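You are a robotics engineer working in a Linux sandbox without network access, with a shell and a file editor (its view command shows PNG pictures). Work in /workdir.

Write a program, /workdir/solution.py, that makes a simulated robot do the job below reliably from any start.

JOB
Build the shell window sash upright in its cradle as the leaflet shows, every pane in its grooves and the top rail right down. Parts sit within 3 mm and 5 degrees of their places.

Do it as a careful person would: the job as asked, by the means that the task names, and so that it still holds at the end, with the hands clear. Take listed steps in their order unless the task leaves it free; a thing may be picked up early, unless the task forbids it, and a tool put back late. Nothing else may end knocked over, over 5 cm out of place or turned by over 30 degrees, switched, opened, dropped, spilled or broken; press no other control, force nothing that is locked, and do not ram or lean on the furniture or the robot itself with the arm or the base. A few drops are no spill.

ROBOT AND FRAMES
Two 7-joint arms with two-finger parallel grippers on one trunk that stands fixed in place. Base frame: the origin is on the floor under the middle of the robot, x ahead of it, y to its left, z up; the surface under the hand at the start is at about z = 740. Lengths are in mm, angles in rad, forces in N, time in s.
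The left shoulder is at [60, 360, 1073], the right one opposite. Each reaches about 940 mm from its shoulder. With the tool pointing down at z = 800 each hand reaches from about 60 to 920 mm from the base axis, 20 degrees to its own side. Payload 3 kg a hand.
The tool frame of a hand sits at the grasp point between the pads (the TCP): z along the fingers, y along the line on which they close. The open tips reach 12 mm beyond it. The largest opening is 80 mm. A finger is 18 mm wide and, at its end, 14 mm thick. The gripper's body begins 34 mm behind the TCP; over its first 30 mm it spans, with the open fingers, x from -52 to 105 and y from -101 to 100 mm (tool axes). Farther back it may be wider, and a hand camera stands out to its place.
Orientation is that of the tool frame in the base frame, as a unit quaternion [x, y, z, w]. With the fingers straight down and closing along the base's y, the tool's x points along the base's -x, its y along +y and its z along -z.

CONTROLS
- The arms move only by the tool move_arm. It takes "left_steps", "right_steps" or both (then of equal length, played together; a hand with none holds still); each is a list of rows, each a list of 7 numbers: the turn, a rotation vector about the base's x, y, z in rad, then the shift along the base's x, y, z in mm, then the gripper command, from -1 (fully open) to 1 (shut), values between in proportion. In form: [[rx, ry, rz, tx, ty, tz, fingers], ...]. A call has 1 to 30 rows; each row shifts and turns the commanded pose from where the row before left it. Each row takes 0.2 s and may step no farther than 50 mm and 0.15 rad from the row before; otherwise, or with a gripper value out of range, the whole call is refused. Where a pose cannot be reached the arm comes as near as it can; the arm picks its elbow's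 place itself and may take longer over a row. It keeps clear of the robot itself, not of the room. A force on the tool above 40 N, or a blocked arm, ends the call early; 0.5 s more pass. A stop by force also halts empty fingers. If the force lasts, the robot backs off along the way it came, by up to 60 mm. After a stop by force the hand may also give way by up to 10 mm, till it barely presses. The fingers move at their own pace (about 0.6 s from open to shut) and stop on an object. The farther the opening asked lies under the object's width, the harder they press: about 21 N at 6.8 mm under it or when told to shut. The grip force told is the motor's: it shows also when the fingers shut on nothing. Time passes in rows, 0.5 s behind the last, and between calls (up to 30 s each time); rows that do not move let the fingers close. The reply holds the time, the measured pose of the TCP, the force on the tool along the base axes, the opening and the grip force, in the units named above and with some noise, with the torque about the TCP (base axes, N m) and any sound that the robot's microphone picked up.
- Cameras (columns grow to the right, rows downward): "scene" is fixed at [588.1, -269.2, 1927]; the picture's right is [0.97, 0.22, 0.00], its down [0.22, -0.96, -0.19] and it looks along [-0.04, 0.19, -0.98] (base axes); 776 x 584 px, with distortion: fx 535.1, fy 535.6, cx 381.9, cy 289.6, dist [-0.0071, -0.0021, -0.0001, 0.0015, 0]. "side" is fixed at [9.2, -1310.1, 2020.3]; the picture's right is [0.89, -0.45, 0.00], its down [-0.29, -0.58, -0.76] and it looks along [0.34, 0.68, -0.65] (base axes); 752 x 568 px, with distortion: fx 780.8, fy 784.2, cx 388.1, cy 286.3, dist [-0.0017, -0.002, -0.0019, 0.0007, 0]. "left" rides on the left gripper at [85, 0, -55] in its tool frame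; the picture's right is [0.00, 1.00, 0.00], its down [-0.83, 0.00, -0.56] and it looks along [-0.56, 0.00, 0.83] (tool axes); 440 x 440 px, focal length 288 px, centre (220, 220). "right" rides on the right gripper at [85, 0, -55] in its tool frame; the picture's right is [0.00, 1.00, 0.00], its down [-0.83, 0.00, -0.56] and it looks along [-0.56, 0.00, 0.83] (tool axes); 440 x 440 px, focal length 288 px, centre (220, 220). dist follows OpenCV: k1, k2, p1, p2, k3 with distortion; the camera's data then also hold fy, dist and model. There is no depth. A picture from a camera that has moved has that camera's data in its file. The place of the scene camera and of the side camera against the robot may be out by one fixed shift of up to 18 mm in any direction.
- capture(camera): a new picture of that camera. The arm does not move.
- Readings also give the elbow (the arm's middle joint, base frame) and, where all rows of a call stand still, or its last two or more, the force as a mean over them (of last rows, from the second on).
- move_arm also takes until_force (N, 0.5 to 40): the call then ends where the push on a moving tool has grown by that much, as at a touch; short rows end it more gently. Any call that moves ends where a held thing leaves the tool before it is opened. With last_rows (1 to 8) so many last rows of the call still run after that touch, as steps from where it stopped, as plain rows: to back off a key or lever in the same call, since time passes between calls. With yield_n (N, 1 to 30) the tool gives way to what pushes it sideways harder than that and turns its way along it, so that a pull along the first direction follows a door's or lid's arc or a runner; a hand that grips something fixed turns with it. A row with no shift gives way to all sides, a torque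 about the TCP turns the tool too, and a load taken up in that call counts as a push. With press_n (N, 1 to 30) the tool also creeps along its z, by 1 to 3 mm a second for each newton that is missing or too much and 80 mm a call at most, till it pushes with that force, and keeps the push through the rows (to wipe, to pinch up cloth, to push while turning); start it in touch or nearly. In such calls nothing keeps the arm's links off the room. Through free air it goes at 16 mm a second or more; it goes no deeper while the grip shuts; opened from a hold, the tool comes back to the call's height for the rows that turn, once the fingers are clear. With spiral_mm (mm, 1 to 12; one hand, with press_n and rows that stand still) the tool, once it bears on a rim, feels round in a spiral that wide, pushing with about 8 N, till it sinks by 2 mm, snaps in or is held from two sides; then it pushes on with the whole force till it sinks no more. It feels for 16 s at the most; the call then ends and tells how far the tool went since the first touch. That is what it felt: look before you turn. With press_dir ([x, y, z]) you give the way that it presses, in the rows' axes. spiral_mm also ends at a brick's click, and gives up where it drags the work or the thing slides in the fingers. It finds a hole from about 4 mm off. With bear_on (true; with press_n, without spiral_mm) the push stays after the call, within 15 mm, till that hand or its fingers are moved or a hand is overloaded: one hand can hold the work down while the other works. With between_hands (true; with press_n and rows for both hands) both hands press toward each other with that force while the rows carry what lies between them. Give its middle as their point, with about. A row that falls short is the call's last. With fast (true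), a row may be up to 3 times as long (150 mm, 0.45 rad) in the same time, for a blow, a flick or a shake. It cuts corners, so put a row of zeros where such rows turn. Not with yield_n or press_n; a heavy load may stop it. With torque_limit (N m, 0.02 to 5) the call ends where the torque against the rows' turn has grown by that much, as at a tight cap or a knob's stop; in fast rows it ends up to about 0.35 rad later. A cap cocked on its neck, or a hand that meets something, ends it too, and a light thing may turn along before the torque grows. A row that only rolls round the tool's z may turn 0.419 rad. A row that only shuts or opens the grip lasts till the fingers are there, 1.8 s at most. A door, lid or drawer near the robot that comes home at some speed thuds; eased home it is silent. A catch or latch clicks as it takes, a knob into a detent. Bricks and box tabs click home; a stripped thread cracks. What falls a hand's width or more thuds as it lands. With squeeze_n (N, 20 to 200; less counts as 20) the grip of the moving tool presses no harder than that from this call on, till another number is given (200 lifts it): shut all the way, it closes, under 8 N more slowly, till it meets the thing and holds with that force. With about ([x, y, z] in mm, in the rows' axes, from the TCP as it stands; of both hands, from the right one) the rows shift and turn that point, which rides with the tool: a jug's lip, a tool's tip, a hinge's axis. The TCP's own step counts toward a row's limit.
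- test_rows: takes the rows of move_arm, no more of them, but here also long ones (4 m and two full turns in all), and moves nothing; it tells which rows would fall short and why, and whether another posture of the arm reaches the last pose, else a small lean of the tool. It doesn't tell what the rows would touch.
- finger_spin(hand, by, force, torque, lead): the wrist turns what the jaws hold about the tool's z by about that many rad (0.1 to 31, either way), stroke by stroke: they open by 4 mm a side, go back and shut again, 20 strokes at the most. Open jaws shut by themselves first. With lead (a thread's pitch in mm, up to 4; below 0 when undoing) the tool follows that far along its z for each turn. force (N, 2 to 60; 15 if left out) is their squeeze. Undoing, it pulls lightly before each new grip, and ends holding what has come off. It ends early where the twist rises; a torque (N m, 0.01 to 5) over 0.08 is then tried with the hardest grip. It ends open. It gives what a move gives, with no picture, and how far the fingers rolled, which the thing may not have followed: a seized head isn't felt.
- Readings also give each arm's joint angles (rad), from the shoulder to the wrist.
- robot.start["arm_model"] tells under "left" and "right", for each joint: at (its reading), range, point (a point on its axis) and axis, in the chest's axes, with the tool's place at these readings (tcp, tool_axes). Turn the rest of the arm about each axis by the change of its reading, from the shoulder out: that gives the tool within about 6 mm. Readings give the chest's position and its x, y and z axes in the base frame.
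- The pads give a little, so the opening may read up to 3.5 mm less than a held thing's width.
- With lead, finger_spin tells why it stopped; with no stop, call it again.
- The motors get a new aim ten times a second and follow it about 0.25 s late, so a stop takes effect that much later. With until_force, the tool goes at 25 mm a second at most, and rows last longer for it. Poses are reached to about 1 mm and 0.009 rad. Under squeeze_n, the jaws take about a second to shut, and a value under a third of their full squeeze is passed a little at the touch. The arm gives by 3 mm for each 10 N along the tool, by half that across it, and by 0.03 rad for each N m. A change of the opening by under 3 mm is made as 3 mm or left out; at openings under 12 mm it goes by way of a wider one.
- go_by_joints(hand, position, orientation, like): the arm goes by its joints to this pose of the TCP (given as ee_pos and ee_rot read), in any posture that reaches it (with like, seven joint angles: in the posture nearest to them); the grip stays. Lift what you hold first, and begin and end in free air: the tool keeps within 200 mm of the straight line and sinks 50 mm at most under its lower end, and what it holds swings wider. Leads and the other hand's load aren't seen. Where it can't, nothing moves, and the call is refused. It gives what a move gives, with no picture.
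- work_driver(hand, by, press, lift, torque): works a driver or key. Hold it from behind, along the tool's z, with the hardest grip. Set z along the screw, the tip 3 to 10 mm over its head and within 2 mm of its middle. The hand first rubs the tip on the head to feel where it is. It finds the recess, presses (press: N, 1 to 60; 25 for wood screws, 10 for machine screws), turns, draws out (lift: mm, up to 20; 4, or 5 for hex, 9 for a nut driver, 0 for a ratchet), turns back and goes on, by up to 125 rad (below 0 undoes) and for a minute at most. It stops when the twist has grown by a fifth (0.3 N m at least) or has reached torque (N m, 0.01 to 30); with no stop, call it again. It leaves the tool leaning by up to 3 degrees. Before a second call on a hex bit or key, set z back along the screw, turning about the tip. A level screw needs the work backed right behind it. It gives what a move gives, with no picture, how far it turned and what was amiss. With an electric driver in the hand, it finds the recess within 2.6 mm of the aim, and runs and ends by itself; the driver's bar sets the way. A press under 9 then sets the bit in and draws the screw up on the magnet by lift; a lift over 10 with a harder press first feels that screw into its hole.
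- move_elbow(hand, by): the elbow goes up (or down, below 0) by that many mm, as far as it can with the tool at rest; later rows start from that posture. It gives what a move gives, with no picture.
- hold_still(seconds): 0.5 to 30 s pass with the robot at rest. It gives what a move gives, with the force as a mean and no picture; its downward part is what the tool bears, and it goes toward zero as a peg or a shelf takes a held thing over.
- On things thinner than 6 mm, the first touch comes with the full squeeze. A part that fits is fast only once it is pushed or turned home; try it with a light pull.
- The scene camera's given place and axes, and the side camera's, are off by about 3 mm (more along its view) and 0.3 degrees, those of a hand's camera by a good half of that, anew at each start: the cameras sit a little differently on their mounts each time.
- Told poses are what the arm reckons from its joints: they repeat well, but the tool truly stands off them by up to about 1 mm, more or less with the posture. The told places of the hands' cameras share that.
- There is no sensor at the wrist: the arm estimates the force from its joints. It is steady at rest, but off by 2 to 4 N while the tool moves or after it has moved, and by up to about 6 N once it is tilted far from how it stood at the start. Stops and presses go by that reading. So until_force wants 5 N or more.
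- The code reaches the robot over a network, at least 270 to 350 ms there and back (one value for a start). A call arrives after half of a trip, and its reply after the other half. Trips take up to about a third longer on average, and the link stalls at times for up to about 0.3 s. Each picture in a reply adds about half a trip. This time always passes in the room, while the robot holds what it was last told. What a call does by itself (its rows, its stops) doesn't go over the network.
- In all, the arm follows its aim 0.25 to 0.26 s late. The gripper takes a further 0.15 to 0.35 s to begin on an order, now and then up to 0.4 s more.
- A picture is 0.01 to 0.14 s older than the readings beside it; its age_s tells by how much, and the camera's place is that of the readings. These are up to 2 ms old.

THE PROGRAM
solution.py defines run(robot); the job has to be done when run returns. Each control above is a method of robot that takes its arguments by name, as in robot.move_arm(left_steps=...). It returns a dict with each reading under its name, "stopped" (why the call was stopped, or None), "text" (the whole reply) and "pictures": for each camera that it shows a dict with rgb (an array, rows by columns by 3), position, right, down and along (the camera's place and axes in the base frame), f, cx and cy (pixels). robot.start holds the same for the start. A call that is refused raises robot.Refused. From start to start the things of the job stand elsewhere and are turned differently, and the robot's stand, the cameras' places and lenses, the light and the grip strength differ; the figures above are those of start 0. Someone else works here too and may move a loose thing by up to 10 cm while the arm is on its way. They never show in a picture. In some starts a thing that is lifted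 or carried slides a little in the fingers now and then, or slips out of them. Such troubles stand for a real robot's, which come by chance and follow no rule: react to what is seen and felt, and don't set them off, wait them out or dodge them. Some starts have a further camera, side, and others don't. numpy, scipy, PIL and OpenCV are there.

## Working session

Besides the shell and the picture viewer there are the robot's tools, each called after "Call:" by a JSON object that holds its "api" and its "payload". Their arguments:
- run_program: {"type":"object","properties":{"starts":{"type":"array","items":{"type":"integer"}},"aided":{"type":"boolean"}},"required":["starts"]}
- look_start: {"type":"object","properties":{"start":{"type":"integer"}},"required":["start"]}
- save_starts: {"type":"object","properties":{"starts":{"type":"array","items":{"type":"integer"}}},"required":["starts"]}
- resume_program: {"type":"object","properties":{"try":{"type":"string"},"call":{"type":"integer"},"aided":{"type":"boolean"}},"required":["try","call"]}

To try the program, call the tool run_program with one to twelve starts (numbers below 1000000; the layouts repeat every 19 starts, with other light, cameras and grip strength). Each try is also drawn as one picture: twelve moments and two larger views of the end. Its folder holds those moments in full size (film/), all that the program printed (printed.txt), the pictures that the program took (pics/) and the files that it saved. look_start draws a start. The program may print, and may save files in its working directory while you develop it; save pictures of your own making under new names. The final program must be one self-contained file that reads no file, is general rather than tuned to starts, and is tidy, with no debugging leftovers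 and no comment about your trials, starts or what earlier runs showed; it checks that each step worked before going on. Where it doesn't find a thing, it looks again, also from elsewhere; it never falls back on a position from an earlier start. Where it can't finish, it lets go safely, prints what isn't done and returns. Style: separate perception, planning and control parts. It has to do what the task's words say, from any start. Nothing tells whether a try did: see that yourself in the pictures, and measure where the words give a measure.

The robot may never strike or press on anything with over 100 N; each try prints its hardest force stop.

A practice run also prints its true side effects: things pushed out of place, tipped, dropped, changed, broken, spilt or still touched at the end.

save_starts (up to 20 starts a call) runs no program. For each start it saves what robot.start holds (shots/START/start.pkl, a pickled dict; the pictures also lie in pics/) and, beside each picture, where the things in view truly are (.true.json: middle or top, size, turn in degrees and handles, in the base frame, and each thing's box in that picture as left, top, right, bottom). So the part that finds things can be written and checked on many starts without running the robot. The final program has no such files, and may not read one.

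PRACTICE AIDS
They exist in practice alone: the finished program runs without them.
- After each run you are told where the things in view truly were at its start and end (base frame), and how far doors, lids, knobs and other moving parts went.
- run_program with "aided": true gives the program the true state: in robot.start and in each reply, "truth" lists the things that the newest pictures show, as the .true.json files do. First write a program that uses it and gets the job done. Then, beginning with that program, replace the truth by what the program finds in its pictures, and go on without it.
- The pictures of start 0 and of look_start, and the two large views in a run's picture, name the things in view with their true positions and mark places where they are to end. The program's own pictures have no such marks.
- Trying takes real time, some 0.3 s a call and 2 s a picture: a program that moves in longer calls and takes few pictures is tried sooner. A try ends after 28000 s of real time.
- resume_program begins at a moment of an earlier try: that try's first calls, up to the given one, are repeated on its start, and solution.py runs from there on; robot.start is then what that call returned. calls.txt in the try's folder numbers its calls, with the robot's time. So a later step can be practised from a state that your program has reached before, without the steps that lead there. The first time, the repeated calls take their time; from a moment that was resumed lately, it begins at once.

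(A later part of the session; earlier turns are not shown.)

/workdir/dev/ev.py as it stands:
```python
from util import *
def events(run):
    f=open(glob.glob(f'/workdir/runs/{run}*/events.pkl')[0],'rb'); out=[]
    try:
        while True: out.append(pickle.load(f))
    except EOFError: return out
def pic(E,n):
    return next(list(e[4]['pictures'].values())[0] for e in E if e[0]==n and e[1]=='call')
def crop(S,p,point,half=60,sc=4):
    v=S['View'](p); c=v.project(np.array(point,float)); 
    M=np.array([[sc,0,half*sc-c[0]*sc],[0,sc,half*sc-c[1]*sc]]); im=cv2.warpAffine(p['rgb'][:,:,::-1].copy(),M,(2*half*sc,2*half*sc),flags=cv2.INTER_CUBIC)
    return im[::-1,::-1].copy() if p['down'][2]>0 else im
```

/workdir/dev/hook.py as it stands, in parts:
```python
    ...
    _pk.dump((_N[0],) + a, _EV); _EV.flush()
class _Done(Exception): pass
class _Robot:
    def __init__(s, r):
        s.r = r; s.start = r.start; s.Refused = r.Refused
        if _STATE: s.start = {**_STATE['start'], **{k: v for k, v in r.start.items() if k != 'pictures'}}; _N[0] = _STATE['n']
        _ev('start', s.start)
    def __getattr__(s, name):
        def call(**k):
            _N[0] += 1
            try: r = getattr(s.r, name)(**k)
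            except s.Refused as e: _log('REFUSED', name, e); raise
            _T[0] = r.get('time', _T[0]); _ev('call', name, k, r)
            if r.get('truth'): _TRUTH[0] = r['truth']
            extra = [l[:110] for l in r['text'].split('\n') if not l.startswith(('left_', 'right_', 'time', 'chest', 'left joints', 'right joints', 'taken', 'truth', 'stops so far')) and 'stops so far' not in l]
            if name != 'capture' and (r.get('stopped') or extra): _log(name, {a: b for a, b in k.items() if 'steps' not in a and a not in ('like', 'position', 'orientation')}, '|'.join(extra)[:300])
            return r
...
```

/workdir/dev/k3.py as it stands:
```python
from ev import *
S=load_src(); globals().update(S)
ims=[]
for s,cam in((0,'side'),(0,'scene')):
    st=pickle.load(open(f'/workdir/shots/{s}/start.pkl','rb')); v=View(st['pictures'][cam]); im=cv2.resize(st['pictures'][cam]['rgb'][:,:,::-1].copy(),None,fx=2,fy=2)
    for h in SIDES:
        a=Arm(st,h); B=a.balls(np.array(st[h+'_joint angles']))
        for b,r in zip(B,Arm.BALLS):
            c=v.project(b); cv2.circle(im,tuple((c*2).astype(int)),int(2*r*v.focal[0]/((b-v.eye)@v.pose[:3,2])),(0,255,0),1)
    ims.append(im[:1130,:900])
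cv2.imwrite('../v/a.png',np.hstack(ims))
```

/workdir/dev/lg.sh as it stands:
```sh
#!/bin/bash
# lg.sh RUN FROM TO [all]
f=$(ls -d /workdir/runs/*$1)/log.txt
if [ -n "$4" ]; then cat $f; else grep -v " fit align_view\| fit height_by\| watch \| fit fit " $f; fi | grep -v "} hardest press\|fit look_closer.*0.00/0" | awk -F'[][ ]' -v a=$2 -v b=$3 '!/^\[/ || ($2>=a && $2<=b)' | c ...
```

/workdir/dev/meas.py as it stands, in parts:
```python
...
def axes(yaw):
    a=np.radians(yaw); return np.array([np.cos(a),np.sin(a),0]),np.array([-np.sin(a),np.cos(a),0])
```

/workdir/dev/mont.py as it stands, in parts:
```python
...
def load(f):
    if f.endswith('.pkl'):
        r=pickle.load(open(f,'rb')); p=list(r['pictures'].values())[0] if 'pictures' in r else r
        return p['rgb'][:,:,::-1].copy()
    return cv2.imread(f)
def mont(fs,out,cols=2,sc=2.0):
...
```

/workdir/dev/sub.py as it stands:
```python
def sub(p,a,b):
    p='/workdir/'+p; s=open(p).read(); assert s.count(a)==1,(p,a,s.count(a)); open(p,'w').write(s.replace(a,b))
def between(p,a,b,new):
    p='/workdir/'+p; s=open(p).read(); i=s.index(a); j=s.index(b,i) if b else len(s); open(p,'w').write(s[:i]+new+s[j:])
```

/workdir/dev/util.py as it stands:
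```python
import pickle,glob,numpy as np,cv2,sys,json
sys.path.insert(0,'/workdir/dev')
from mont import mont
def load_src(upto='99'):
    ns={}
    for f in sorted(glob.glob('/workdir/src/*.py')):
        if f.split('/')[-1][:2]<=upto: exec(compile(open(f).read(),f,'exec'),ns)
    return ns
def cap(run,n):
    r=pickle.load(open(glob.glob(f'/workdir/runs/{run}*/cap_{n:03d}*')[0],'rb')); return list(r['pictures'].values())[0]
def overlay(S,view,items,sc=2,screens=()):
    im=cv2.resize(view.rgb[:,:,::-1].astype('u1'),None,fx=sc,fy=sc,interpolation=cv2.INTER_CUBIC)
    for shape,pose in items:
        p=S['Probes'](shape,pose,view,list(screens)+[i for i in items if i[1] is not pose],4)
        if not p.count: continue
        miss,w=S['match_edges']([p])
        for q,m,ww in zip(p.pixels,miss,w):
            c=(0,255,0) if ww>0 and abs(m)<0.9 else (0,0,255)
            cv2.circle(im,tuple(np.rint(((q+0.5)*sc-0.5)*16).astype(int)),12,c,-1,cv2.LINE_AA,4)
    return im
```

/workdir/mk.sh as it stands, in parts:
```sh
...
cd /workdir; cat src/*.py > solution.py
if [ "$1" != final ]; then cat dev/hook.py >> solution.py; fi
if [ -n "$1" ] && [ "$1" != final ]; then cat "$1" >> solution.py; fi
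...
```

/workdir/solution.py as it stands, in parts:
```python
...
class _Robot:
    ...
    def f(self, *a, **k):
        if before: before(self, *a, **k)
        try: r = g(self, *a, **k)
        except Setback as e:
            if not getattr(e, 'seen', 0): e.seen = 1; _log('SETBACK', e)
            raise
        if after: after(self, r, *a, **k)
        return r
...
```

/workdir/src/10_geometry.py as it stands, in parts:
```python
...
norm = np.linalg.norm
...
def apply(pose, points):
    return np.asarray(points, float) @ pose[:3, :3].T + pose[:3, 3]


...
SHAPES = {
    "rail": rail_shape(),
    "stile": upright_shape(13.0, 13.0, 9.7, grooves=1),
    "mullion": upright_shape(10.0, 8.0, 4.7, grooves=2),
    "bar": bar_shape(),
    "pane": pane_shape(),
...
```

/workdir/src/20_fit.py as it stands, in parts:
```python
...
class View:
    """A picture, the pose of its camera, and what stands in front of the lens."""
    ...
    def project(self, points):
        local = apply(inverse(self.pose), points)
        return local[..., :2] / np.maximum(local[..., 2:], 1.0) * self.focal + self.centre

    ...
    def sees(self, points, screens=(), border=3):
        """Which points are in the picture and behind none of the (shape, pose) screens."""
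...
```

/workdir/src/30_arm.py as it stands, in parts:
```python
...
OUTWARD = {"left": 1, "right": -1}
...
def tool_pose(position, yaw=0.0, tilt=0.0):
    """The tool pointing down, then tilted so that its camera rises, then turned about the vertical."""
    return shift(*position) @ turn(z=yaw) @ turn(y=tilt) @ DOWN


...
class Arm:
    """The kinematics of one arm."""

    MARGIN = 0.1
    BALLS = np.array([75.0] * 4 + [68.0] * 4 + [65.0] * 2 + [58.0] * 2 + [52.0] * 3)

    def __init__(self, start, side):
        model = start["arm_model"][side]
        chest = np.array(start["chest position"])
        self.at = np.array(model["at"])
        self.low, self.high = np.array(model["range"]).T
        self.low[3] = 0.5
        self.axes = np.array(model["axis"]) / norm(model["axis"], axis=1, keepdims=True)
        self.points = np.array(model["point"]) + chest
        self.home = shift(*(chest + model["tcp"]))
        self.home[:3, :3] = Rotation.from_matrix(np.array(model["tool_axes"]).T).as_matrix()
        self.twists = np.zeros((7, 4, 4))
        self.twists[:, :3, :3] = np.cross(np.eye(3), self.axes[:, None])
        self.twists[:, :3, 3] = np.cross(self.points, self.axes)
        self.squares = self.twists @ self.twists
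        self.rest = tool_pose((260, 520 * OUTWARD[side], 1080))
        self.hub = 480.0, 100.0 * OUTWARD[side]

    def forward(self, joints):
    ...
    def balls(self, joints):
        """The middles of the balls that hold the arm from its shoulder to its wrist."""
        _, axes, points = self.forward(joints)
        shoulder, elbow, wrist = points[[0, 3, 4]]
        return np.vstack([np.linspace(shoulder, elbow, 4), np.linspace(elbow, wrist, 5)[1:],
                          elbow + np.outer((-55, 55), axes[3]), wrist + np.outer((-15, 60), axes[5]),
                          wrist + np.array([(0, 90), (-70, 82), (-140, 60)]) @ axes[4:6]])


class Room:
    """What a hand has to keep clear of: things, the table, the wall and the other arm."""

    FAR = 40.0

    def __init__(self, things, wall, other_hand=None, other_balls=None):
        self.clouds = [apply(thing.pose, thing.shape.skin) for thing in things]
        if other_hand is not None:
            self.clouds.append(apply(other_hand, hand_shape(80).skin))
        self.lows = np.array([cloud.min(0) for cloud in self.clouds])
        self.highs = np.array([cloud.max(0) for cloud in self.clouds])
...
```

View /workdir/v/a.png

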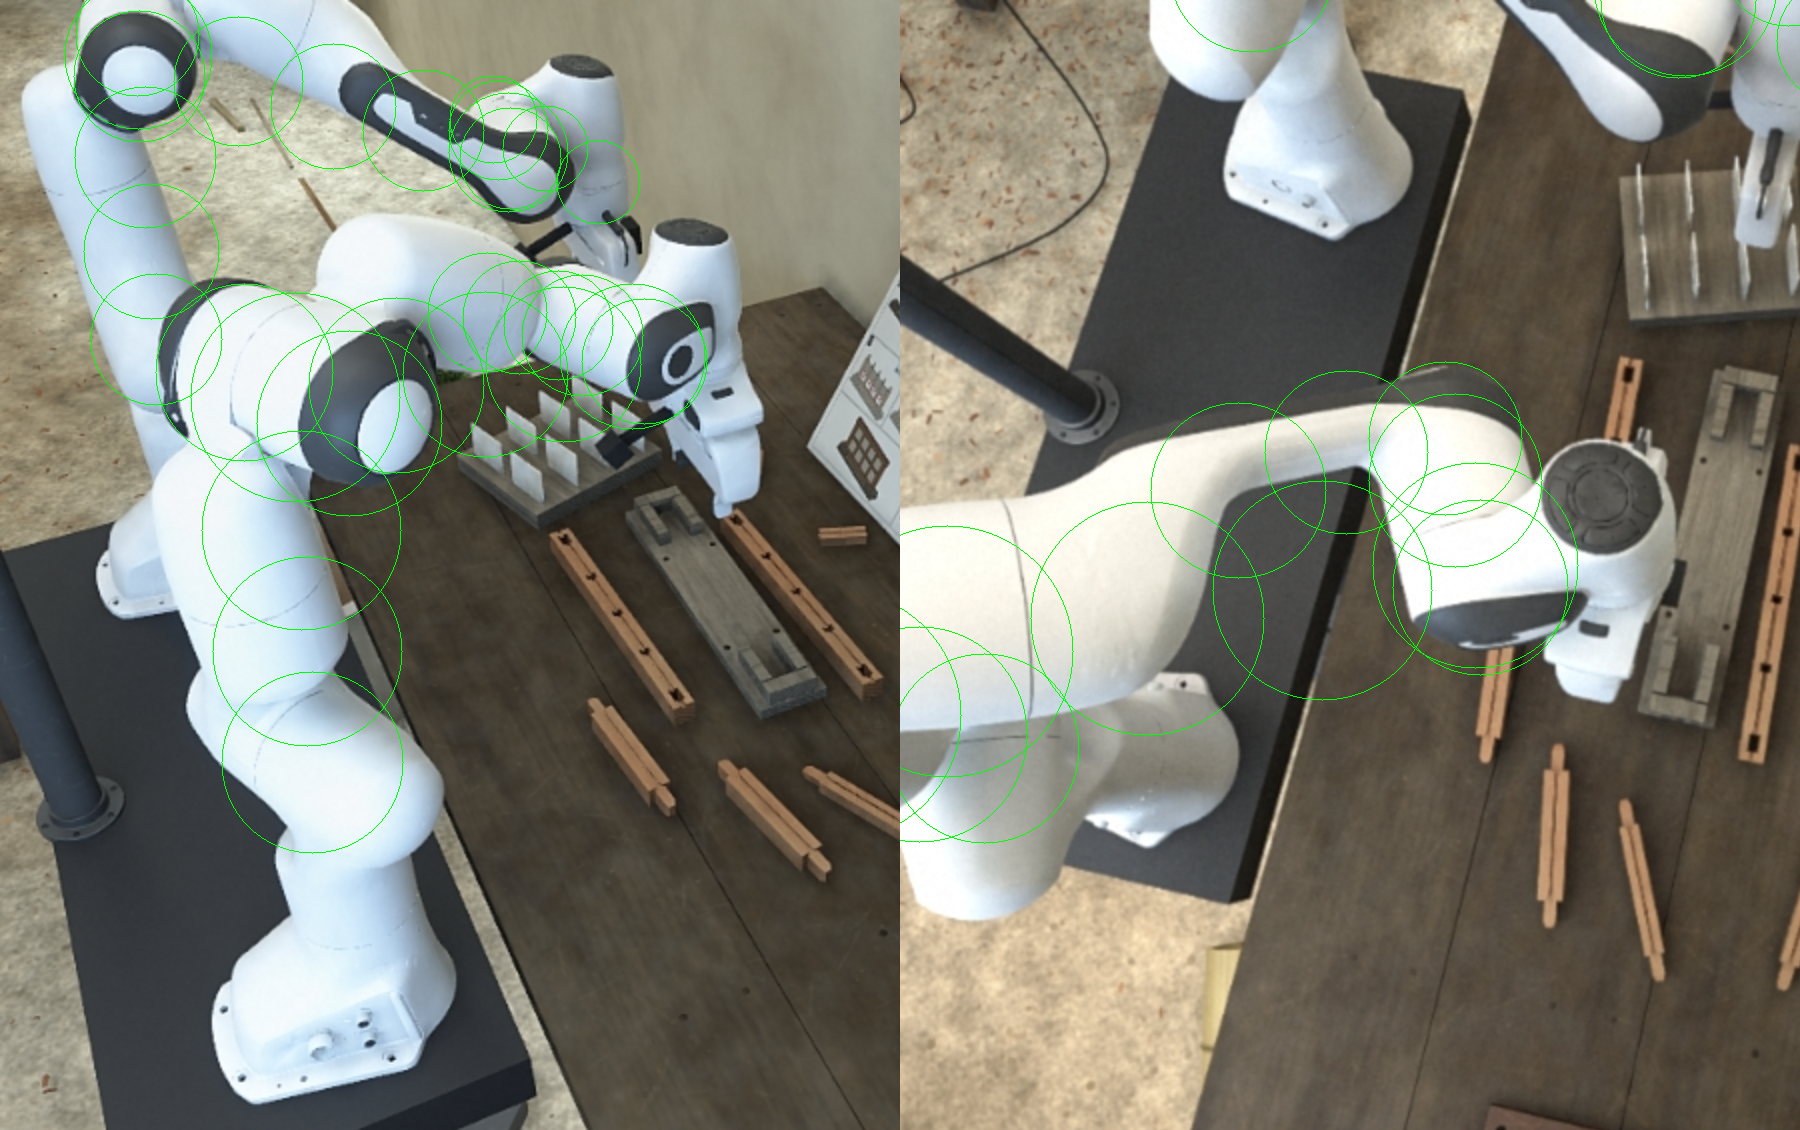

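```bash
cd /workdir/dev; python - <<'E'
from sub import *
p='src/30_arm.py'
sub(p,"    BALLS = np.array([75.0] * 4 + [68.0] * 4 + [65.0] * 2 + [58.0] * 2 + [52.0] * 3)","    BALLS = np.array([70.0] * 4 + [66.0] * 2 + [64.0] * 3 + [50.0] * 2 + [57.0] * 3)")
between(p,"        shoulder, elbow, wrist = points[[0, 3, 4]]","\n\nclass Room",'''        forearm = [(-365, 0), (-295, 0), (-220, 0), (-150, 50), (-75, 80), (0, 88), (0, 40), (0, -10)]
        return np.vstack([np.linspace(points[0], points[2], 4), points[3] + np.outer((-55, 55), axes[3]),
                          points[4] - self.outward * np.array(forearm) @ axes[4:6]])
''')
sub(p,'''        self.rest = tool_pose((260, 520 * OUTWARD[side], 1080))
        self.hub = 480.0, 100.0 * OUTWARD[side]
''','''        self.outward = OUTWARD[side]
        self.rest = tool_pose((260, 520 * self.outward, 1080))
        self.hub = 480.0, 100.0 * self.outward
''')
p='dev/hook.py'
sub(p,"class _Done(Exception): pass","class _Done(Exception): pass\n_print = print\ndef print(*a, **k):\n    _print(*a, **k)\n    if not k: _print(f'[{_N[0]} t{_T[0]:.0f}] PRINT', *a, file=_LOG, flush=True)")
sub(p,"'stops so far')) and","'hardest press')) and")
E
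python k3.py; cd ..; dev/lg.sh 009_start33 24 40 all | cut -c1-140;  dev/lg.sh 009_start24 29 36 all | cut -c1-140 | grep -v "v1 0.[0-9]*/[0-9][0-9] \|stock"; dev/lg.sh 009_start24 89 108 all | cut -c1-140| grep -v "look_closer [bmr]\|stock"
```

```text
[24 t56]  fit look_closer rail v1 1.00/512 [-0.2  0.4  0.1] [0.  0.  0.1] 
[24 t56]  fit look_closer stile v1 0.85/20 [ 0.1  0.3 -0. ] [-0.   0.  -0.1] 
[24 t56]  fit look_closer mullion v1 0.86/49 [ 2.4  0.3 -0.1] [ 0.  -0.   0.1] 
[24 t56]  fit look_closer mullion v1 0.95/38 [-0. -0.  0.] [-0.  -0.   0.3] 
[24 t56]  fit look_closer bar v1 0.93/87 [0.1 0.3 0. ] [-0.  -0.  -0.1] 
[24 t56]  fit look_closer bar v1 0.69/103 [ 1.6 -0.2  0. ] [-0.   0.   1.9] 
[24 t56]  fit look_closer bar v1 0.87/70 [0.  0.7 0. ] [ 0.  -0.   0.4] 
[24 t56] stock leaflet[877. -33. 740.] cradle[633. -50. 740.] rack[613. 319. 740.] rail[558. -63. 755.] stile[ 534. -499.  753.] stile[ 726.
[24 t56] == bottom rail right from [771.1 -89.9 754. ] tilt 0 cost 7.6 lift 0.0 open 52 cpu 12 wall 49
[26 t63]  fit look_closer rail v1 0.84/550 [-0.6 -0.5  0.7] [-0.  -0.   0.1] 
[28 t67]  feel 9 [ 0.2 -0.3  0.5] [ 0.1  0.2 -0. ] F [-0.5, 1.8, 0.9]
[29 t69]  fingers 25.8 20.9
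[32 t78]  fit align_view sash v1 0.77/841 [ 0.8 -1.3 -0. ] [-0.  -0.  -0.1] 
[32 t78]  watch (array([331. , -49.4, 905. ]), np.float64(0.0))
[33 t78]  fit align_view sash v1 0.99/260 [-0.3  0.2 -0.2] [0.1 0.  0.2] 
[33 t78]  fit fit rail v2 0.76/701 [ 0.1  0.1 -1.3] [-0.2 -0.1  0.1] 
[33 t78]  fit fit rail v1 0.73/273 [ 0.1 -0.  -1.4] [-0.2 -0.   0. ] 
[33 t78]  fit fit rail v2 0.76/697 [-0.1  0.2  0.1] [ 0.  -0.1  0.1] 
[34 t82] move_arm {'until_force': 12} stopped in row 11 (right hand): the force on the tool changed by as much as was asked; the commanded p
[34 t82]  feel 12 [ 0.5 -0.2  9.9] [0.1 0.2 0.2] F [-1.3, 0.0, 0.9]
[37 t85]  fit align_view sash v1 0.57/367 [ 1.  -0.2  2.2] [-0.  0.  0.] 
[37 t85]  fit height_by_edges rail v1 0.87/381 [0.2 0.  6.9] [ 3.4 -0.  -0. ] 
[39 t88]  fit align_view sash v1 0.46/555 [1.7 0.2 2.2] [ 0.1  0.  -0. ] 
[39 t88]  watch (array([367.6,  56.9, 941. ]), np.float64(-22.0))
[39 t88]  fit height_by_edges rail v1 0.44/551 [0.2 0.  5.5] [ 1.1 -0.  -0. ] 
[39 t88]  fit height_by_edges rail v1 0.83/548 [0.1 0.  2.2] [ 3.3 -0.1 -0.1] 
[39 t88]  height bottom rail 17.5
[39 t88] PRESS bottom rail 17.52193210419921
[30 t76]  fit look_closer rail v1 0.99/545 [ 1.  -0.4  0.4] [-0. -0. -0.] 
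[32 t80] move_arm {'until_force': 9} right hand out of reach, approached as far as the arm can: row 1 (row 1: the arm would meet the other a
[32 t80]  feel 9 [-0.  -0.  32.5] [ 0.1 -0.1  0.1] F [-0.3, 2.2, 0.2]
[36 t88]  fit look_closer rail v1 0.99/580 [-0.8  0.8  0.1] [ 0.  0. -0.] 
[36 t88]  fit look_closer stile v1 0.96/172 [0.3 0.3 0. ] [-0. -0.  0.] 
[36 t88]  fit look_closer bar v1 0.93/106 [-0.3  0.4  0. ] [ 0.  -0.  -0.3] 
[36 t88]  fit look_closer bar v1 1.00/106 [0.1 0.4 0. ] [-0.   0.  -0.1] 
[36 t88] == aside rail to [336.7  94.8 754.8] left from [ 502.8 -122.8  754.8] tilt 0 cost 9.3 lift 0.0 open 52 cpu 29 wall 88
[89 t231] == stile 2 left from [ 406.7 -465.2  753. ] tilt 45 cost 2.6 lift 0.0 open 52 cpu 42 wall 189
[92 t246]  fit look_closer stile v1 0.96/254 [-0.2 -0.3  0.1] [-0. -0.  0.] 
[92 t246] == stile 2 left from [ 406.5 -465.5  753.1] tilt 45 cost 7.6 lift 0.0 open 52 cpu 47 wall 201
[98 t274]  fit look_closer stile v1 1.00/472 [ 1.6 -0.2  0.1] [ 0.  -0.   0.1] 
[100 t279]  feel 9 [ 0.1  0.4 -0.2] [-0.3 -0.  -0.2] F [1.6, -0.6, 1.0]
[101 t281]  fingers 0.0 16.9
[108 t296]  fit look_closer stile v1 0.34/261 [3.8 0.1 0. ] [ 0.  -0.  -0.1] 
[108 t296] == aside stile to [ 406.7 -465.2  753.1] right from [ 328.  -460.   753.1] tilt 20 cost 9.0 lift 0.0 open 52 cpu 49 wall 229
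```

```bash
cd /workdir/dev; cat > pv.py <<'E'
"""pv.py RUN scale n... : pictures with the last fits of that call drawn on."""
from ev import *
S=load_src(); globals().update(S); E=events(sys.argv[1]); sc=float(sys.argv[2]); ims=[]
for n in map(int,sys.argv[3:]):
    p=pic(E,n); im=cv2.resize(p['rgb'][:,:,::-1].copy(),None,fx=sc,fy=sc,interpolation=cv2.INTER_CUBIC); v=View(p)
    last={}
    for e in E:
        if e[1]=='fit' and e[0] in(n,n+1) and e[3]!='sash':
            for vp in e[6]:
                if norm(vp[:3,3]-v.eye)<12: last[(e[3],tuple((e[4][:3,3]/25).round()))]=(e[3],e[5],vp)
    for k,pose,vp in list(last.values())[-6:]:
        v.pose=vp; P=apply(pose,SHAPES[k].points[::2]); P=P[v.sees(P,[(SHAPES[k],pose)])]
        for q in v.project(P): cv2.circle(im,tuple(np.rint((q+.5)*sc-.5).astype(int)),0,(0,255,0),-1)
    if p['down'][2]>0.5: im=im[::-1,::-1].copy()
    cv2.putText(im,str(n),(5,20),0,0.7,(0,0,255),2); ims.append(im)
mont(ims,'../v/a.png',2 if len(ims) in(2,4) else 3,1)
E
python pv.py 009_start33 1.4 26 32 33 37
```

```text
(no output)
```

View /workdir/v/a.png

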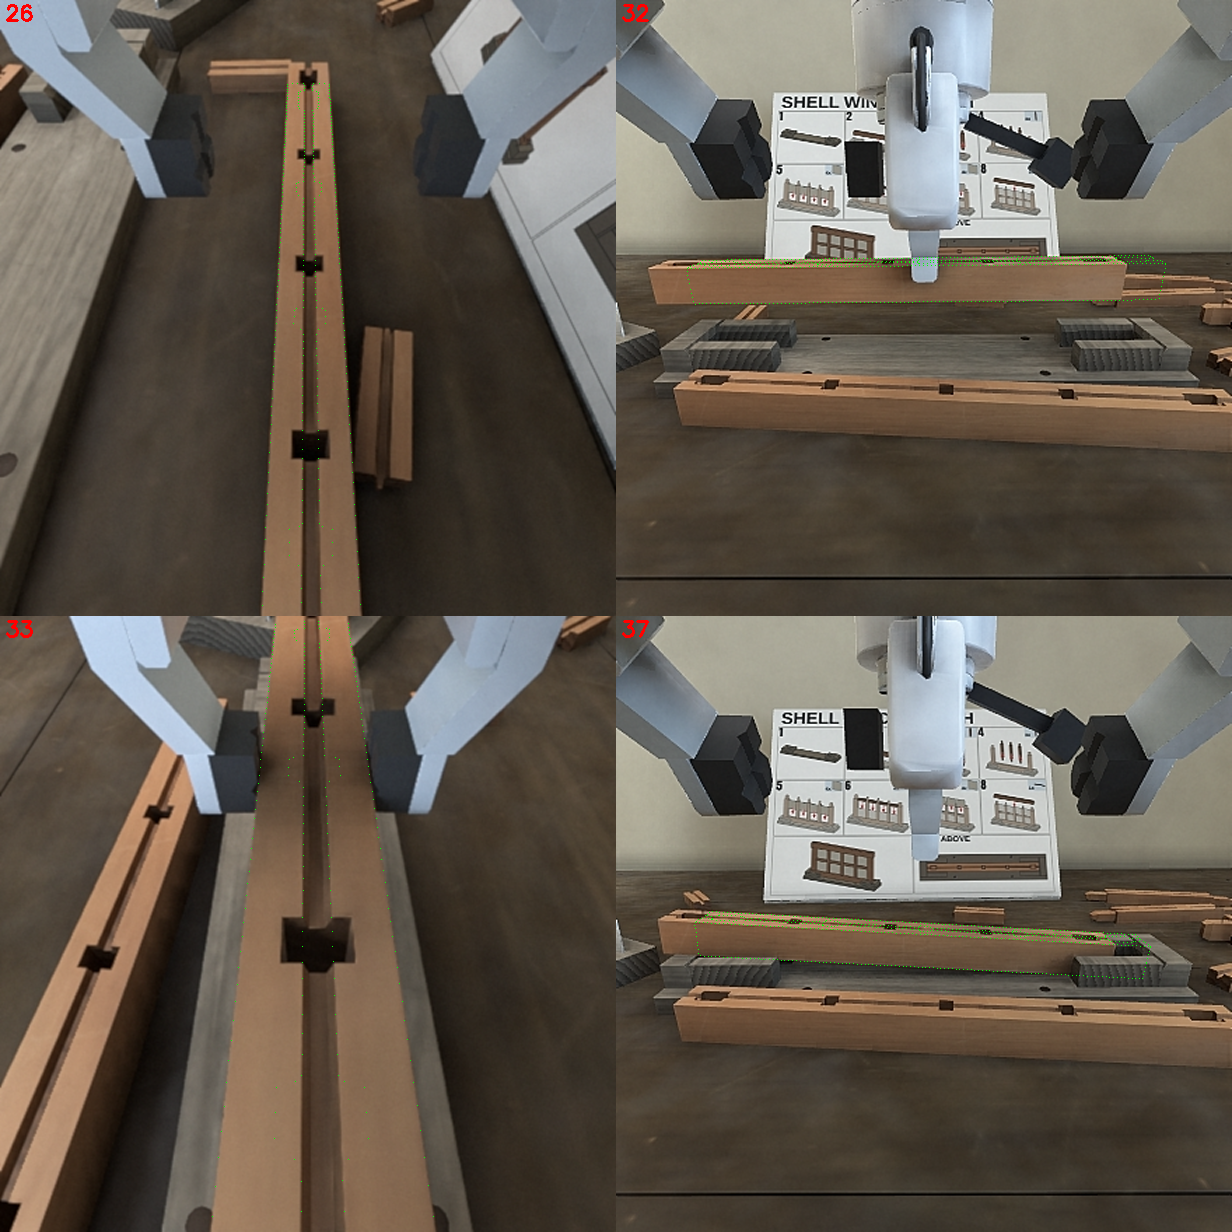

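```bash
cd /workdir/dev; cat > replay.py <<'E'
"""replay.py RUN...: reruns a run's own solution.py on its recorded replies, and saves the arguments of its perception calls."""
from ev import *
import os,builtins
def record(run):
    E=events(run); d=glob.glob(f'/workdir/runs/{run}*')[0]
    src=open(d+'/solution.py').read().split('# ---- development logging')[0]; ns={'print':lambda *a:0}; exec(compile(src,'old','exec'),ns)
    calls=[e for e in E if e[1]=='call']; pos=[0]; N=[0]; out=[]
    class End(BaseException): pass
    class R:
        start=E[0][2]
        class Refused(Exception): pass
        def __getattr__(s,name):
            def call(**k):
                if pos[0]>=len(calls): raise End
                e=calls[pos[0]]
                if e[0]!=N[0]+1: N[0]+=1; raise R.Refused('x')
                pos[0]+=1; N[0]=e[0]
                if e[2]!=name: print('diverged at',e[0],e[2],name); raise End
                return e[4]
            return call
    vi=ns['View'].__init__
    def init(s,*a,**k): vi(s,*a,**k); s.n=N[0]
    ns['View'].__init__=init
    def enc(x):
        if isinstance(x,ns['View']): return ('V',x.n,x.pose.copy(),x.tool.copy(),enc(x.screens))
        if isinstance(x,ns['Thing']): return ('T',x.kind,x.pose.copy(),id(x))
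        if isinstance(x,ns['Shape']):
            k=next((k for k,v in ns['SHAPES'].items() if v is x),None); return ('S',k,None if k else x.solids)
        if isinstance(x,ns['Fit']): return (x.pose,x.support,x.count)
        if isinstance(x,(list,tuple)): return [enc(y) for y in x]
        return x
    for name in('look_closer','fit_held','height_above','find_wood'):
        def w(f,name):
            def g(*a):
                A=enc(a); r=f(*a); out.append((N[0],name,A,enc(r))); return r
            return g
        ns[name]=w(ns[name],name)
    try: ns['run'](R())
    except End: pass
    pickle.dump(out,open(d+'/cases.pkl','wb')); print(run,len(out),N[0],len(calls))
def cases(S,run,name):
    E=events(run); P={e[0]:list(e[4]['pictures'].values())[0] for e in E if e[1]=='call' and e[2]=='capture'}; del E
    import functools
    base=functools.lru_cache(12)(lambda n:S['View'](P[n]))
    for n,nm,A,r in pickle.load(open(glob.glob(f'/workdir/runs/{run}*')[0]+'/cases.pkl','rb')):
        if nm!=name: continue
        T={}
        def dec(x):
            if isinstance(x,tuple) and isinstance(x[0],str):
                if x[0]=='V':
                    import copy; v=copy.copy(base(x[1])); v.n,v.pose,v.tool,v.screens=x[1],x[2],x[3],dec(x[4]); return v
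                if x[0]=='T': return T.setdefault(x[3],S['Thing'](x[1],x[2]))
                if x[0]=='S': return S['SHAPES'][x[1]] if x[1] else S['Shape'](x[2])
            return [dec(y) for y in x] if isinstance(x,list) else x
        yield n,dec(A),dec(r) if nm=='find_wood' else r
if __name__=='__main__':
    for r in sys.argv[1:]: record(r)
E
export OMP_NUM_THREADS=1 OPENBLAS_NUM_THREADS=1; (python replay.py 009_start20 009_start24 & python replay.py 009_start33 009_start26; wait); df -h /workdir | tail -1
```

```text
009_start33 144 430 430
009_start26 98 449 449
009_start20 59 152 152
009_start24 110 407 406
/dev/vda        252G  2.4G   79G   3% /
```

```bash
cd /workdir && ls && wc -l src/*.py dev/*.py && cat mk.sh && cat src/00_head.py src/10_geometry.py
```

```text
__pycache__
dev
mk.sh
pics
runs
shots
solution.py
src
src_v1
start0
v
    19 src/00_head.py
   282 src/10_geometry.py
   199 src/20_fit.py
   172 src/21_find.py
   101 src/22_track.py
   222 src/30_arm.py
   345 src/31_plan.py
   184 src/40_hand.py
   123 src/41_eyes.py
   182 src/42_job.py
    16 dev/a1.py
    69 dev/ba.py
    38 dev/base.py
    22 dev/c1.py
    14 dev/c2.py
    16 dev/ch.py
    17 dev/col.py
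    11 dev/col2.py
    31 dev/collect.py
    12 dev/draw.py
    12 dev/ev.py
    17 dev/f1.py
    23 dev/f2.py
     9 dev/h1.py
    31 dev/h2.py
    30 dev/h3.py
    15 dev/h4.py
    11 dev/h5.py
    85 dev/hook.py
    41 dev/ik1.py
    10 dev/k1.py
    10 dev/k2.py
    11 dev/k3.py
     9 dev/leaf.py
    19 dev/meas.py
    20 dev/mont.py
    22 dev/o1.py
    44 dev/p1.py
    17 dev/p2.py
    11 dev/p3.py
    16 dev/pv.py
    23 dev/r1.py
    19 dev/r2.py
    21 dev/r3.py
    21 dev/r4.py
    15 dev/r5.py
    57 dev/replay.py
     8 dev/resume.py
     4 dev/sub.py
    11 dev/sv.py
    14 dev/t1.py
    16 dev/t2.py
    46 dev/t3.py
    20 dev/util.py
  2813 total
#!/bin/bash
cd /workdir; cat src/*.py > solution.py
if [ "$1" != final ]; then cat dev/hook.py >> solution.py; fi
if [ -n "$1" ] && [ "$1" != final ]; then cat "$1" >> solution.py; fi
python -m py_compile solution.py && wc -l solution.py
"""Builds the shell window sash in its cradle.

The order is the leaflet's: bottom rail, stiles, mullions, lower panes, short
bars, upper panes, top rail.  Lengths are in mm, angles in rad, and a pose is
a 4 x 4 matrix.  The parts of the file:

  geometry    poses, and the shapes of the parts and of the hand
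  perception  finds things in pictures and fits their shapes to edges
  planning    arm kinematics, clearance, grips and paths
  control     moves the arms and works through the job, checking each step
"""
import functools
import itertools

import cv2
import numpy as np
from scipy.spatial import ConvexHull, cKDTree
from scipy.spatial.transform import Rotation


# =============================================================================
# Geometry
# =============================================================================

TABLE = 740.0
SIGNS = (-1, 1)
deg = np.radians
norm = np.linalg.norm


def shift(x=0.0, y=0.0, z=0.0):
    pose = np.eye(4)
    pose[:3, 3] = x, y, z
    return pose


def turn(x=0.0, y=0.0, z=0.0):
    """The pose that turns by this rotation vector."""
    pose = np.eye(4)
    pose[:3, :3] = cv2.Rodrigues(np.array([x, y, z], float))[0]
    return pose


def twist(six):
    return shift(*six[:3]) @ turn(*six[3:])


def inverse(pose):
    back = np.eye(4)
    back[:3, :3] = pose[:3, :3].T
    back[:3, 3] = -pose[:3, :3].T @ pose[:3, 3]
    return back


def apply(pose, points):
    return np.asarray(points, float) @ pose[:3, :3].T + pose[:3, 3]


def rotvec(matrix):
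    return cv2.Rodrigues(np.ascontiguousarray(matrix[:3, :3]))[0].ravel()


def difference(pose, other):
    """Shift and turn from one pose to the other, in the first one's axes."""
    step = inverse(pose) @ other
    return np.r_[step[:3, 3], rotvec(step)]


def heading(pose):
    return np.arctan2(pose[1, 0], pose[0, 0])


def wrap(angle):
    return (angle + np.pi) % (2 * np.pi) - np.pi


def raised(pose, by):
    return shift(z=by) @ pose


DOWN = np.diag([-1.0, 1.0, -1.0, 1.0])
HALF_TURN = turn(z=np.pi)


def corners(xs, ys, zs):
    return np.array(list(itertools.product(xs, ys, zs)), float)


def box(x, y, z):
    return corners((-x, x), (-y, y), (-z, z))


def chain(points):
    return list(zip(points[:-1], points[1:]))


def ring(points):
    return chain(list(points) + [points[0]])


def rectangle(xs, ys, z):
    return ring([(xs[0], ys[0], z), (xs[1], ys[0], z), (xs[1], ys[1], z), (xs[0], ys[1], z)])


def mirrored(things, axes):
    """The point lists together with their mirror images along the named axes."""
    things = [np.array(thing, float) for thing in things]
    for name in axes:
        flip = np.array([-1.0 if name == axis else 1.0 for axis in "xyz"])
        things += [thing * flip for thing in things]
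    return things


def box_edges(xs, ys, zs):
    posts = [((x, y, zs[0]), (x, y, zs[1])) for x in xs for y in ys]
    return rectangle(xs, ys, zs[0]) + rectangle(xs, ys, zs[1]) + posts


class Shape:
    """A thing as convex solids (its bulk) and line segments (its visible edges)."""

    def __init__(self, solids, edges=(), spacing=1.2):
        self.solids = [np.array(solid, float) for solid in solids]
        self.planes = [np.unique(ConvexHull(solid).equations.round(6), axis=0) for solid in self.solids]
        self.corners = np.vstack(self.solids)
        self.low, self.high = self.corners.min(0), self.corners.max(0)
        points, tangents = [np.zeros((0, 3))], [np.zeros((0, 3))]
        for start, end in np.array(edges, float):
            length = norm(end - start)
            count = max(1, int(length / spacing))
            points.append(start + np.outer((np.arange(count) + 0.5) / count, end - start))
            tangents.append(np.tile((end - start) / length, (count, 1)))
        self.points, self.tangents = np.vstack(points), np.vstack(tangents)

    @classmethod
    def joined(cls, members):
        """One shape made of several (shape, pose)."""
        whole = cls([apply(pose, solid) for shape, pose in members for solid in shape.solids])
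        whole.points = np.vstack([apply(pose, shape.points) for shape, pose in members])
        whole.tangents = np.vstack([shape.tangents @ pose[:3, :3].T for shape, pose in members])
        return whole

    def skin(self):
        """Points spread over the surface, finer on a small thing than on a large one."""
        spacing = np.clip(np.sort(self.high - self.low)[1] / 20, 4.0, 12.0)
        points = []
        for solid in self.solids:
            for a, b, c in solid[ConvexHull(solid).simplices]:
                for u in np.linspace(0, 1, int(max(norm(b - a), norm(c - a)) / spacing * 1.5) + 2):
                    points.append(np.linspace(a + u * (b - a), a + u * (c - a), int(u * norm(c - b) / spacing * 1.5) + 2))
        points = np.vstack([self.corners] + points)
        return points[np.unique(np.floor(points / spacing), axis=0, return_index=True)[1]]

    def distance(self, points):
        """About how far points, given in the shape's frame, lie outside it."""
        return np.min([(p[:, :3] @ points.T + p[:, 3:]).max(0) for p in self.planes], axis=0)

    def hides(self, eye, points):
        """Which of the points lie behind the shape as seen from the eye."""
        hidden = np.zeros(len(points), bool)
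        rays = points - eye
        for planes in self.planes:
            height = planes[:, :3] @ eye + planes[:, 3] + 0.08
            slope = rays @ planes[:, :3].T
            slope[np.abs(slope) < 1e-9] = 1e-9
            meet = -height / slope
            enter = np.where(slope < 0, meet, 0).max(1)
            leave = np.where(slope > 0, meet, 1).min(1)
            hidden |= np.maximum(enter, 0) < np.minimum(leave, 1)
        return hidden


# A wooden part's frame: x along it, y across its grooves, z out of a grooved face.
RAIL_HALF = (176.0, 13.0, 14.0)
UPRIGHT_HALF = 93.5
SHOULDER = 66.4
PANE_HALF = 33.0
SLOTS = (-157.0, -76.0, 0.0, 76.0, 157.0)


def rail_shape(mullion=76.0, stile=157.0, short=4.7, long=9.7, across=6.1, mouth=2.55):
    x, y, z = RAIL_HALF
    stops = [short, mullion - short, mullion + short, stile - long, stile + long, x]
    edges = [((0, y, z), (x, y, z)), ((x, y, 0), (x, y, z)), ((x, mouth, z), (x, y, z))]
    edges += [((a, mouth, z), (b, mouth, z)) for a, b in zip(stops[::2], stops[1::2])]
    edges += [((a, across, z), (b, across, z)) for a, b in zip([0] + stops[1:-1:2], stops[::2])]
    edges += [((a, mouth, z), (a, across, z)) for a in stops[:-1]]
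    return Shape([box(x, y, z)], mirrored(edges, "xyz"), 1.5)


def upright_shape(y, z, tenon_z, grooves, tenon_y=6.05, taper=6.0, lead=2.4, groove=1.6, flare=3.7):
    neck, tip_y, tip_z = UPRIGHT_HALF - taper, tenon_y - lead, tenon_z - lead
    edges = chain([(0, y, z), (SHOULDER, y, z), (SHOULDER, y, 0)])
    edges += chain([(SHOULDER, tenon_y, tenon_z), (neck, tenon_y, tenon_z), (UPRIGHT_HALF, tip_y, tip_z)])
    edges += chain([(UPRIGHT_HALF, 0, tip_z), (UPRIGHT_HALF, tip_y, tip_z), (UPRIGHT_HALF, tip_y, 0)])
    grooved = chain([(0, groove, z), (SHOULDER - 7, groove, z), (SHOULDER, flare, z), (SHOULDER, y, z)])
    plain = [((SHOULDER, 0, -z), (SHOULDER, y, -z))]
    faces = mirrored(grooved, "xyz") if grooves == 2 else mirrored(grooved + plain, "xy")
    core = np.vstack([box(neck, tenon_y, tenon_z), box(UPRIGHT_HALF, tip_y, tip_z)])
    return Shape([box(SHOULDER, y, z), core], mirrored(edges, "xyz") + faces)


def bar_shape(x=29.7, y=10.0, z=7.0, mouth=2.6):
    edges = chain([(0, y, z), (x, y, z), (x, y, 0)]) + chain([(0, mouth, z), (x, mouth, z), (x, y, z)])
    return Shape([box(x, y, z), box(32.6, 1.0, 3.5)], mirrored(edges, "xyz"), 0.9)


def pane_shape(half=PANE_HALF, clip=1.6):
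    """A pane's frame: x and z along its edges, y out of its face.  It is too thin to show two outlines."""
    outline = np.array([(0, 0, half), (half - clip, 0, half), (half, 0, half - clip), (half, 0, 0)])
    return Shape([np.vstack(mirrored([outline + (0, 0.05, 0)], "xyz"))], mirrored(chain(outline), "xz"))


def cradle_shape(x=198.5, y=42.5, floor=15.0, top=35.0, stop=176.6, cheek=115.4, gap=13.3, outer=30.0, lead=3.0):
    """The cradle's frame: on the table under its middle, x along it."""
    edges = chain([(0, y, floor), (x, y, floor), (x, 0, floor)]) + chain([(0, y, 0), (x, y, 0), (x, 0, 0)])
    edges += [((x, y, 0), (x, y, floor))]
    edges += chain([(x, 0, top), (x, outer, top), (stop + lead, outer, top), (stop + lead, 0, top)])
    edges += rectangle((cheek, stop), (gap + lead, outer), top)
    edges += chain([(x, outer, top), (x, outer, floor), (cheek, outer, floor), (cheek, outer, top)])
    edges += chain([(cheek, outer, floor), (cheek, gap, floor), (cheek, gap, top - 5), (stop, gap, top - 5)])
    cheeks = np.vstack([corners((cheek, stop), (gap, outer), (floor, top - 5)),
                        corners((cheek, stop), (gap + lead, outer), (top,))])
    ends = np.vstack([corners((stop, x), (-outer, outer), (floor, top - 5)),
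                      corners((stop + lead, x), (-outer, outer), (top,))])
    solids = [corners((-x, x), (-y, y), (0, floor))] + mirrored([cheeks], "xy") + mirrored([ends], "x")
    return Shape(solids, mirrored(edges, "xy"), 1.5)


def rack_shape(x=90.0, y=106.0, top=20.0):
    """The rack's frame: on the table under its middle, x along its slots."""
    spans = (-x, x), (-y, y), (0, top)
    return Shape([corners(*spans)], box_edges(*spans), 2.0)


def leaflet_shape(y=210.0, foot=195.0, lean=149.0, low=9.0, top=268.0):
    """The leaflet's frame: on the table under the middle of its lower edge, x away from the robot."""
    board = [(0, -y, low), (0, y, low), (lean, y, top), (lean, -y, top)]
    solids = [np.vstack([board, np.add(board, (4, 0, -2))]), corners((0, foot), (-y, y), (0, 4))]
    return Shape(solids, ring(board), 4.0)


SHAPES = {
    "rail": rail_shape(),
    "stile": upright_shape(13.0, 13.0, 9.7, grooves=1),
    "mullion": upright_shape(10.0, 8.0, 4.7, grooves=2),
    "bar": bar_shape(),
    "pane": pane_shape(),
    "cradle": cradle_shape(),
    "rack": rack_shape(),
    "leaflet": leaflet_shape(),
    "margin": Shape([corners((-900, -600), (-380, 330), (0, 50))]),
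}
RACK_SLOTS = [shift(x, y, 6.0 + PANE_HALF) for x in (-44, 44) for y in (-84, -28, 28, 84)]


class Thing:
    """A part or a fixture, where it is believed to be."""

    def __init__(self, kind, pose):
        self.kind, self.shape, self.pose = kind, SHAPES[kind], pose

    @property
    def centre(self):
        return self.pose[:3, 3]

    @property
    def top(self):
        return apply(self.pose, self.shape.corners)[:, 2].max()


def screens_of(things, but=None):
    return [(thing.shape, thing.pose) for thing in things if thing is not but]


def finger_solids(opening):
    """Both fingers in the tool frame, a little oversized."""
    inner = opening / 2
    tip = np.vstack([corners((-9.5, 9.5), (inner, inner + 14), (-5.5, 10)), corners((-7.5, 7.5), (inner, inner + 14), (12.2,))])
    stem = np.vstack([corners((-10, 10), (inner + 6, inner + 14), (-5,)),
                      corners((-11, 11), (inner + 12, inner + 27), (-16, -36))])
    root = corners((-11, 11), (inner, inner + 27), (-21, -36))
    return mirrored([tip, stem, root], "y")


@functools.lru_cache(maxsize=None)
def fingers_shape(opening):
    return Shape(finger_solids(opening))


@functools.lru_cache(maxsize=None)
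def hand_shape(opening):
    """The gripper with its fingers, its camera and the wrist behind it, in the tool frame."""
    body = np.vstack([corners((-22, 22), (-101, 101), (-34,)), corners((-33, 33), (-103, 103), (-90, -100))])
    plug = corners((-53, -27), (-17, 17), (-76, -37))
    camera = [(x, y, z) for x, z in ((73, -61), (97, -45), (113, -66), (88, -81)) for y in (-15, 15)]
    bracket = [(x, y, z) for x, z in ((85, -64), (90, -78), (30, -97), (30, -84)) for y in (-12, 12)]
    flange = corners((-35, 35), (-92, 102), (-100, -152))
    housing = [(54 * np.cos(a), 54 * np.sin(a), z) for a in np.arange(8) * np.pi / 4 + np.pi / 8 for z in (-100, -292)]
    return Shape(finger_solids(opening) + [body, plug, camera, bracket, flange, housing])
```

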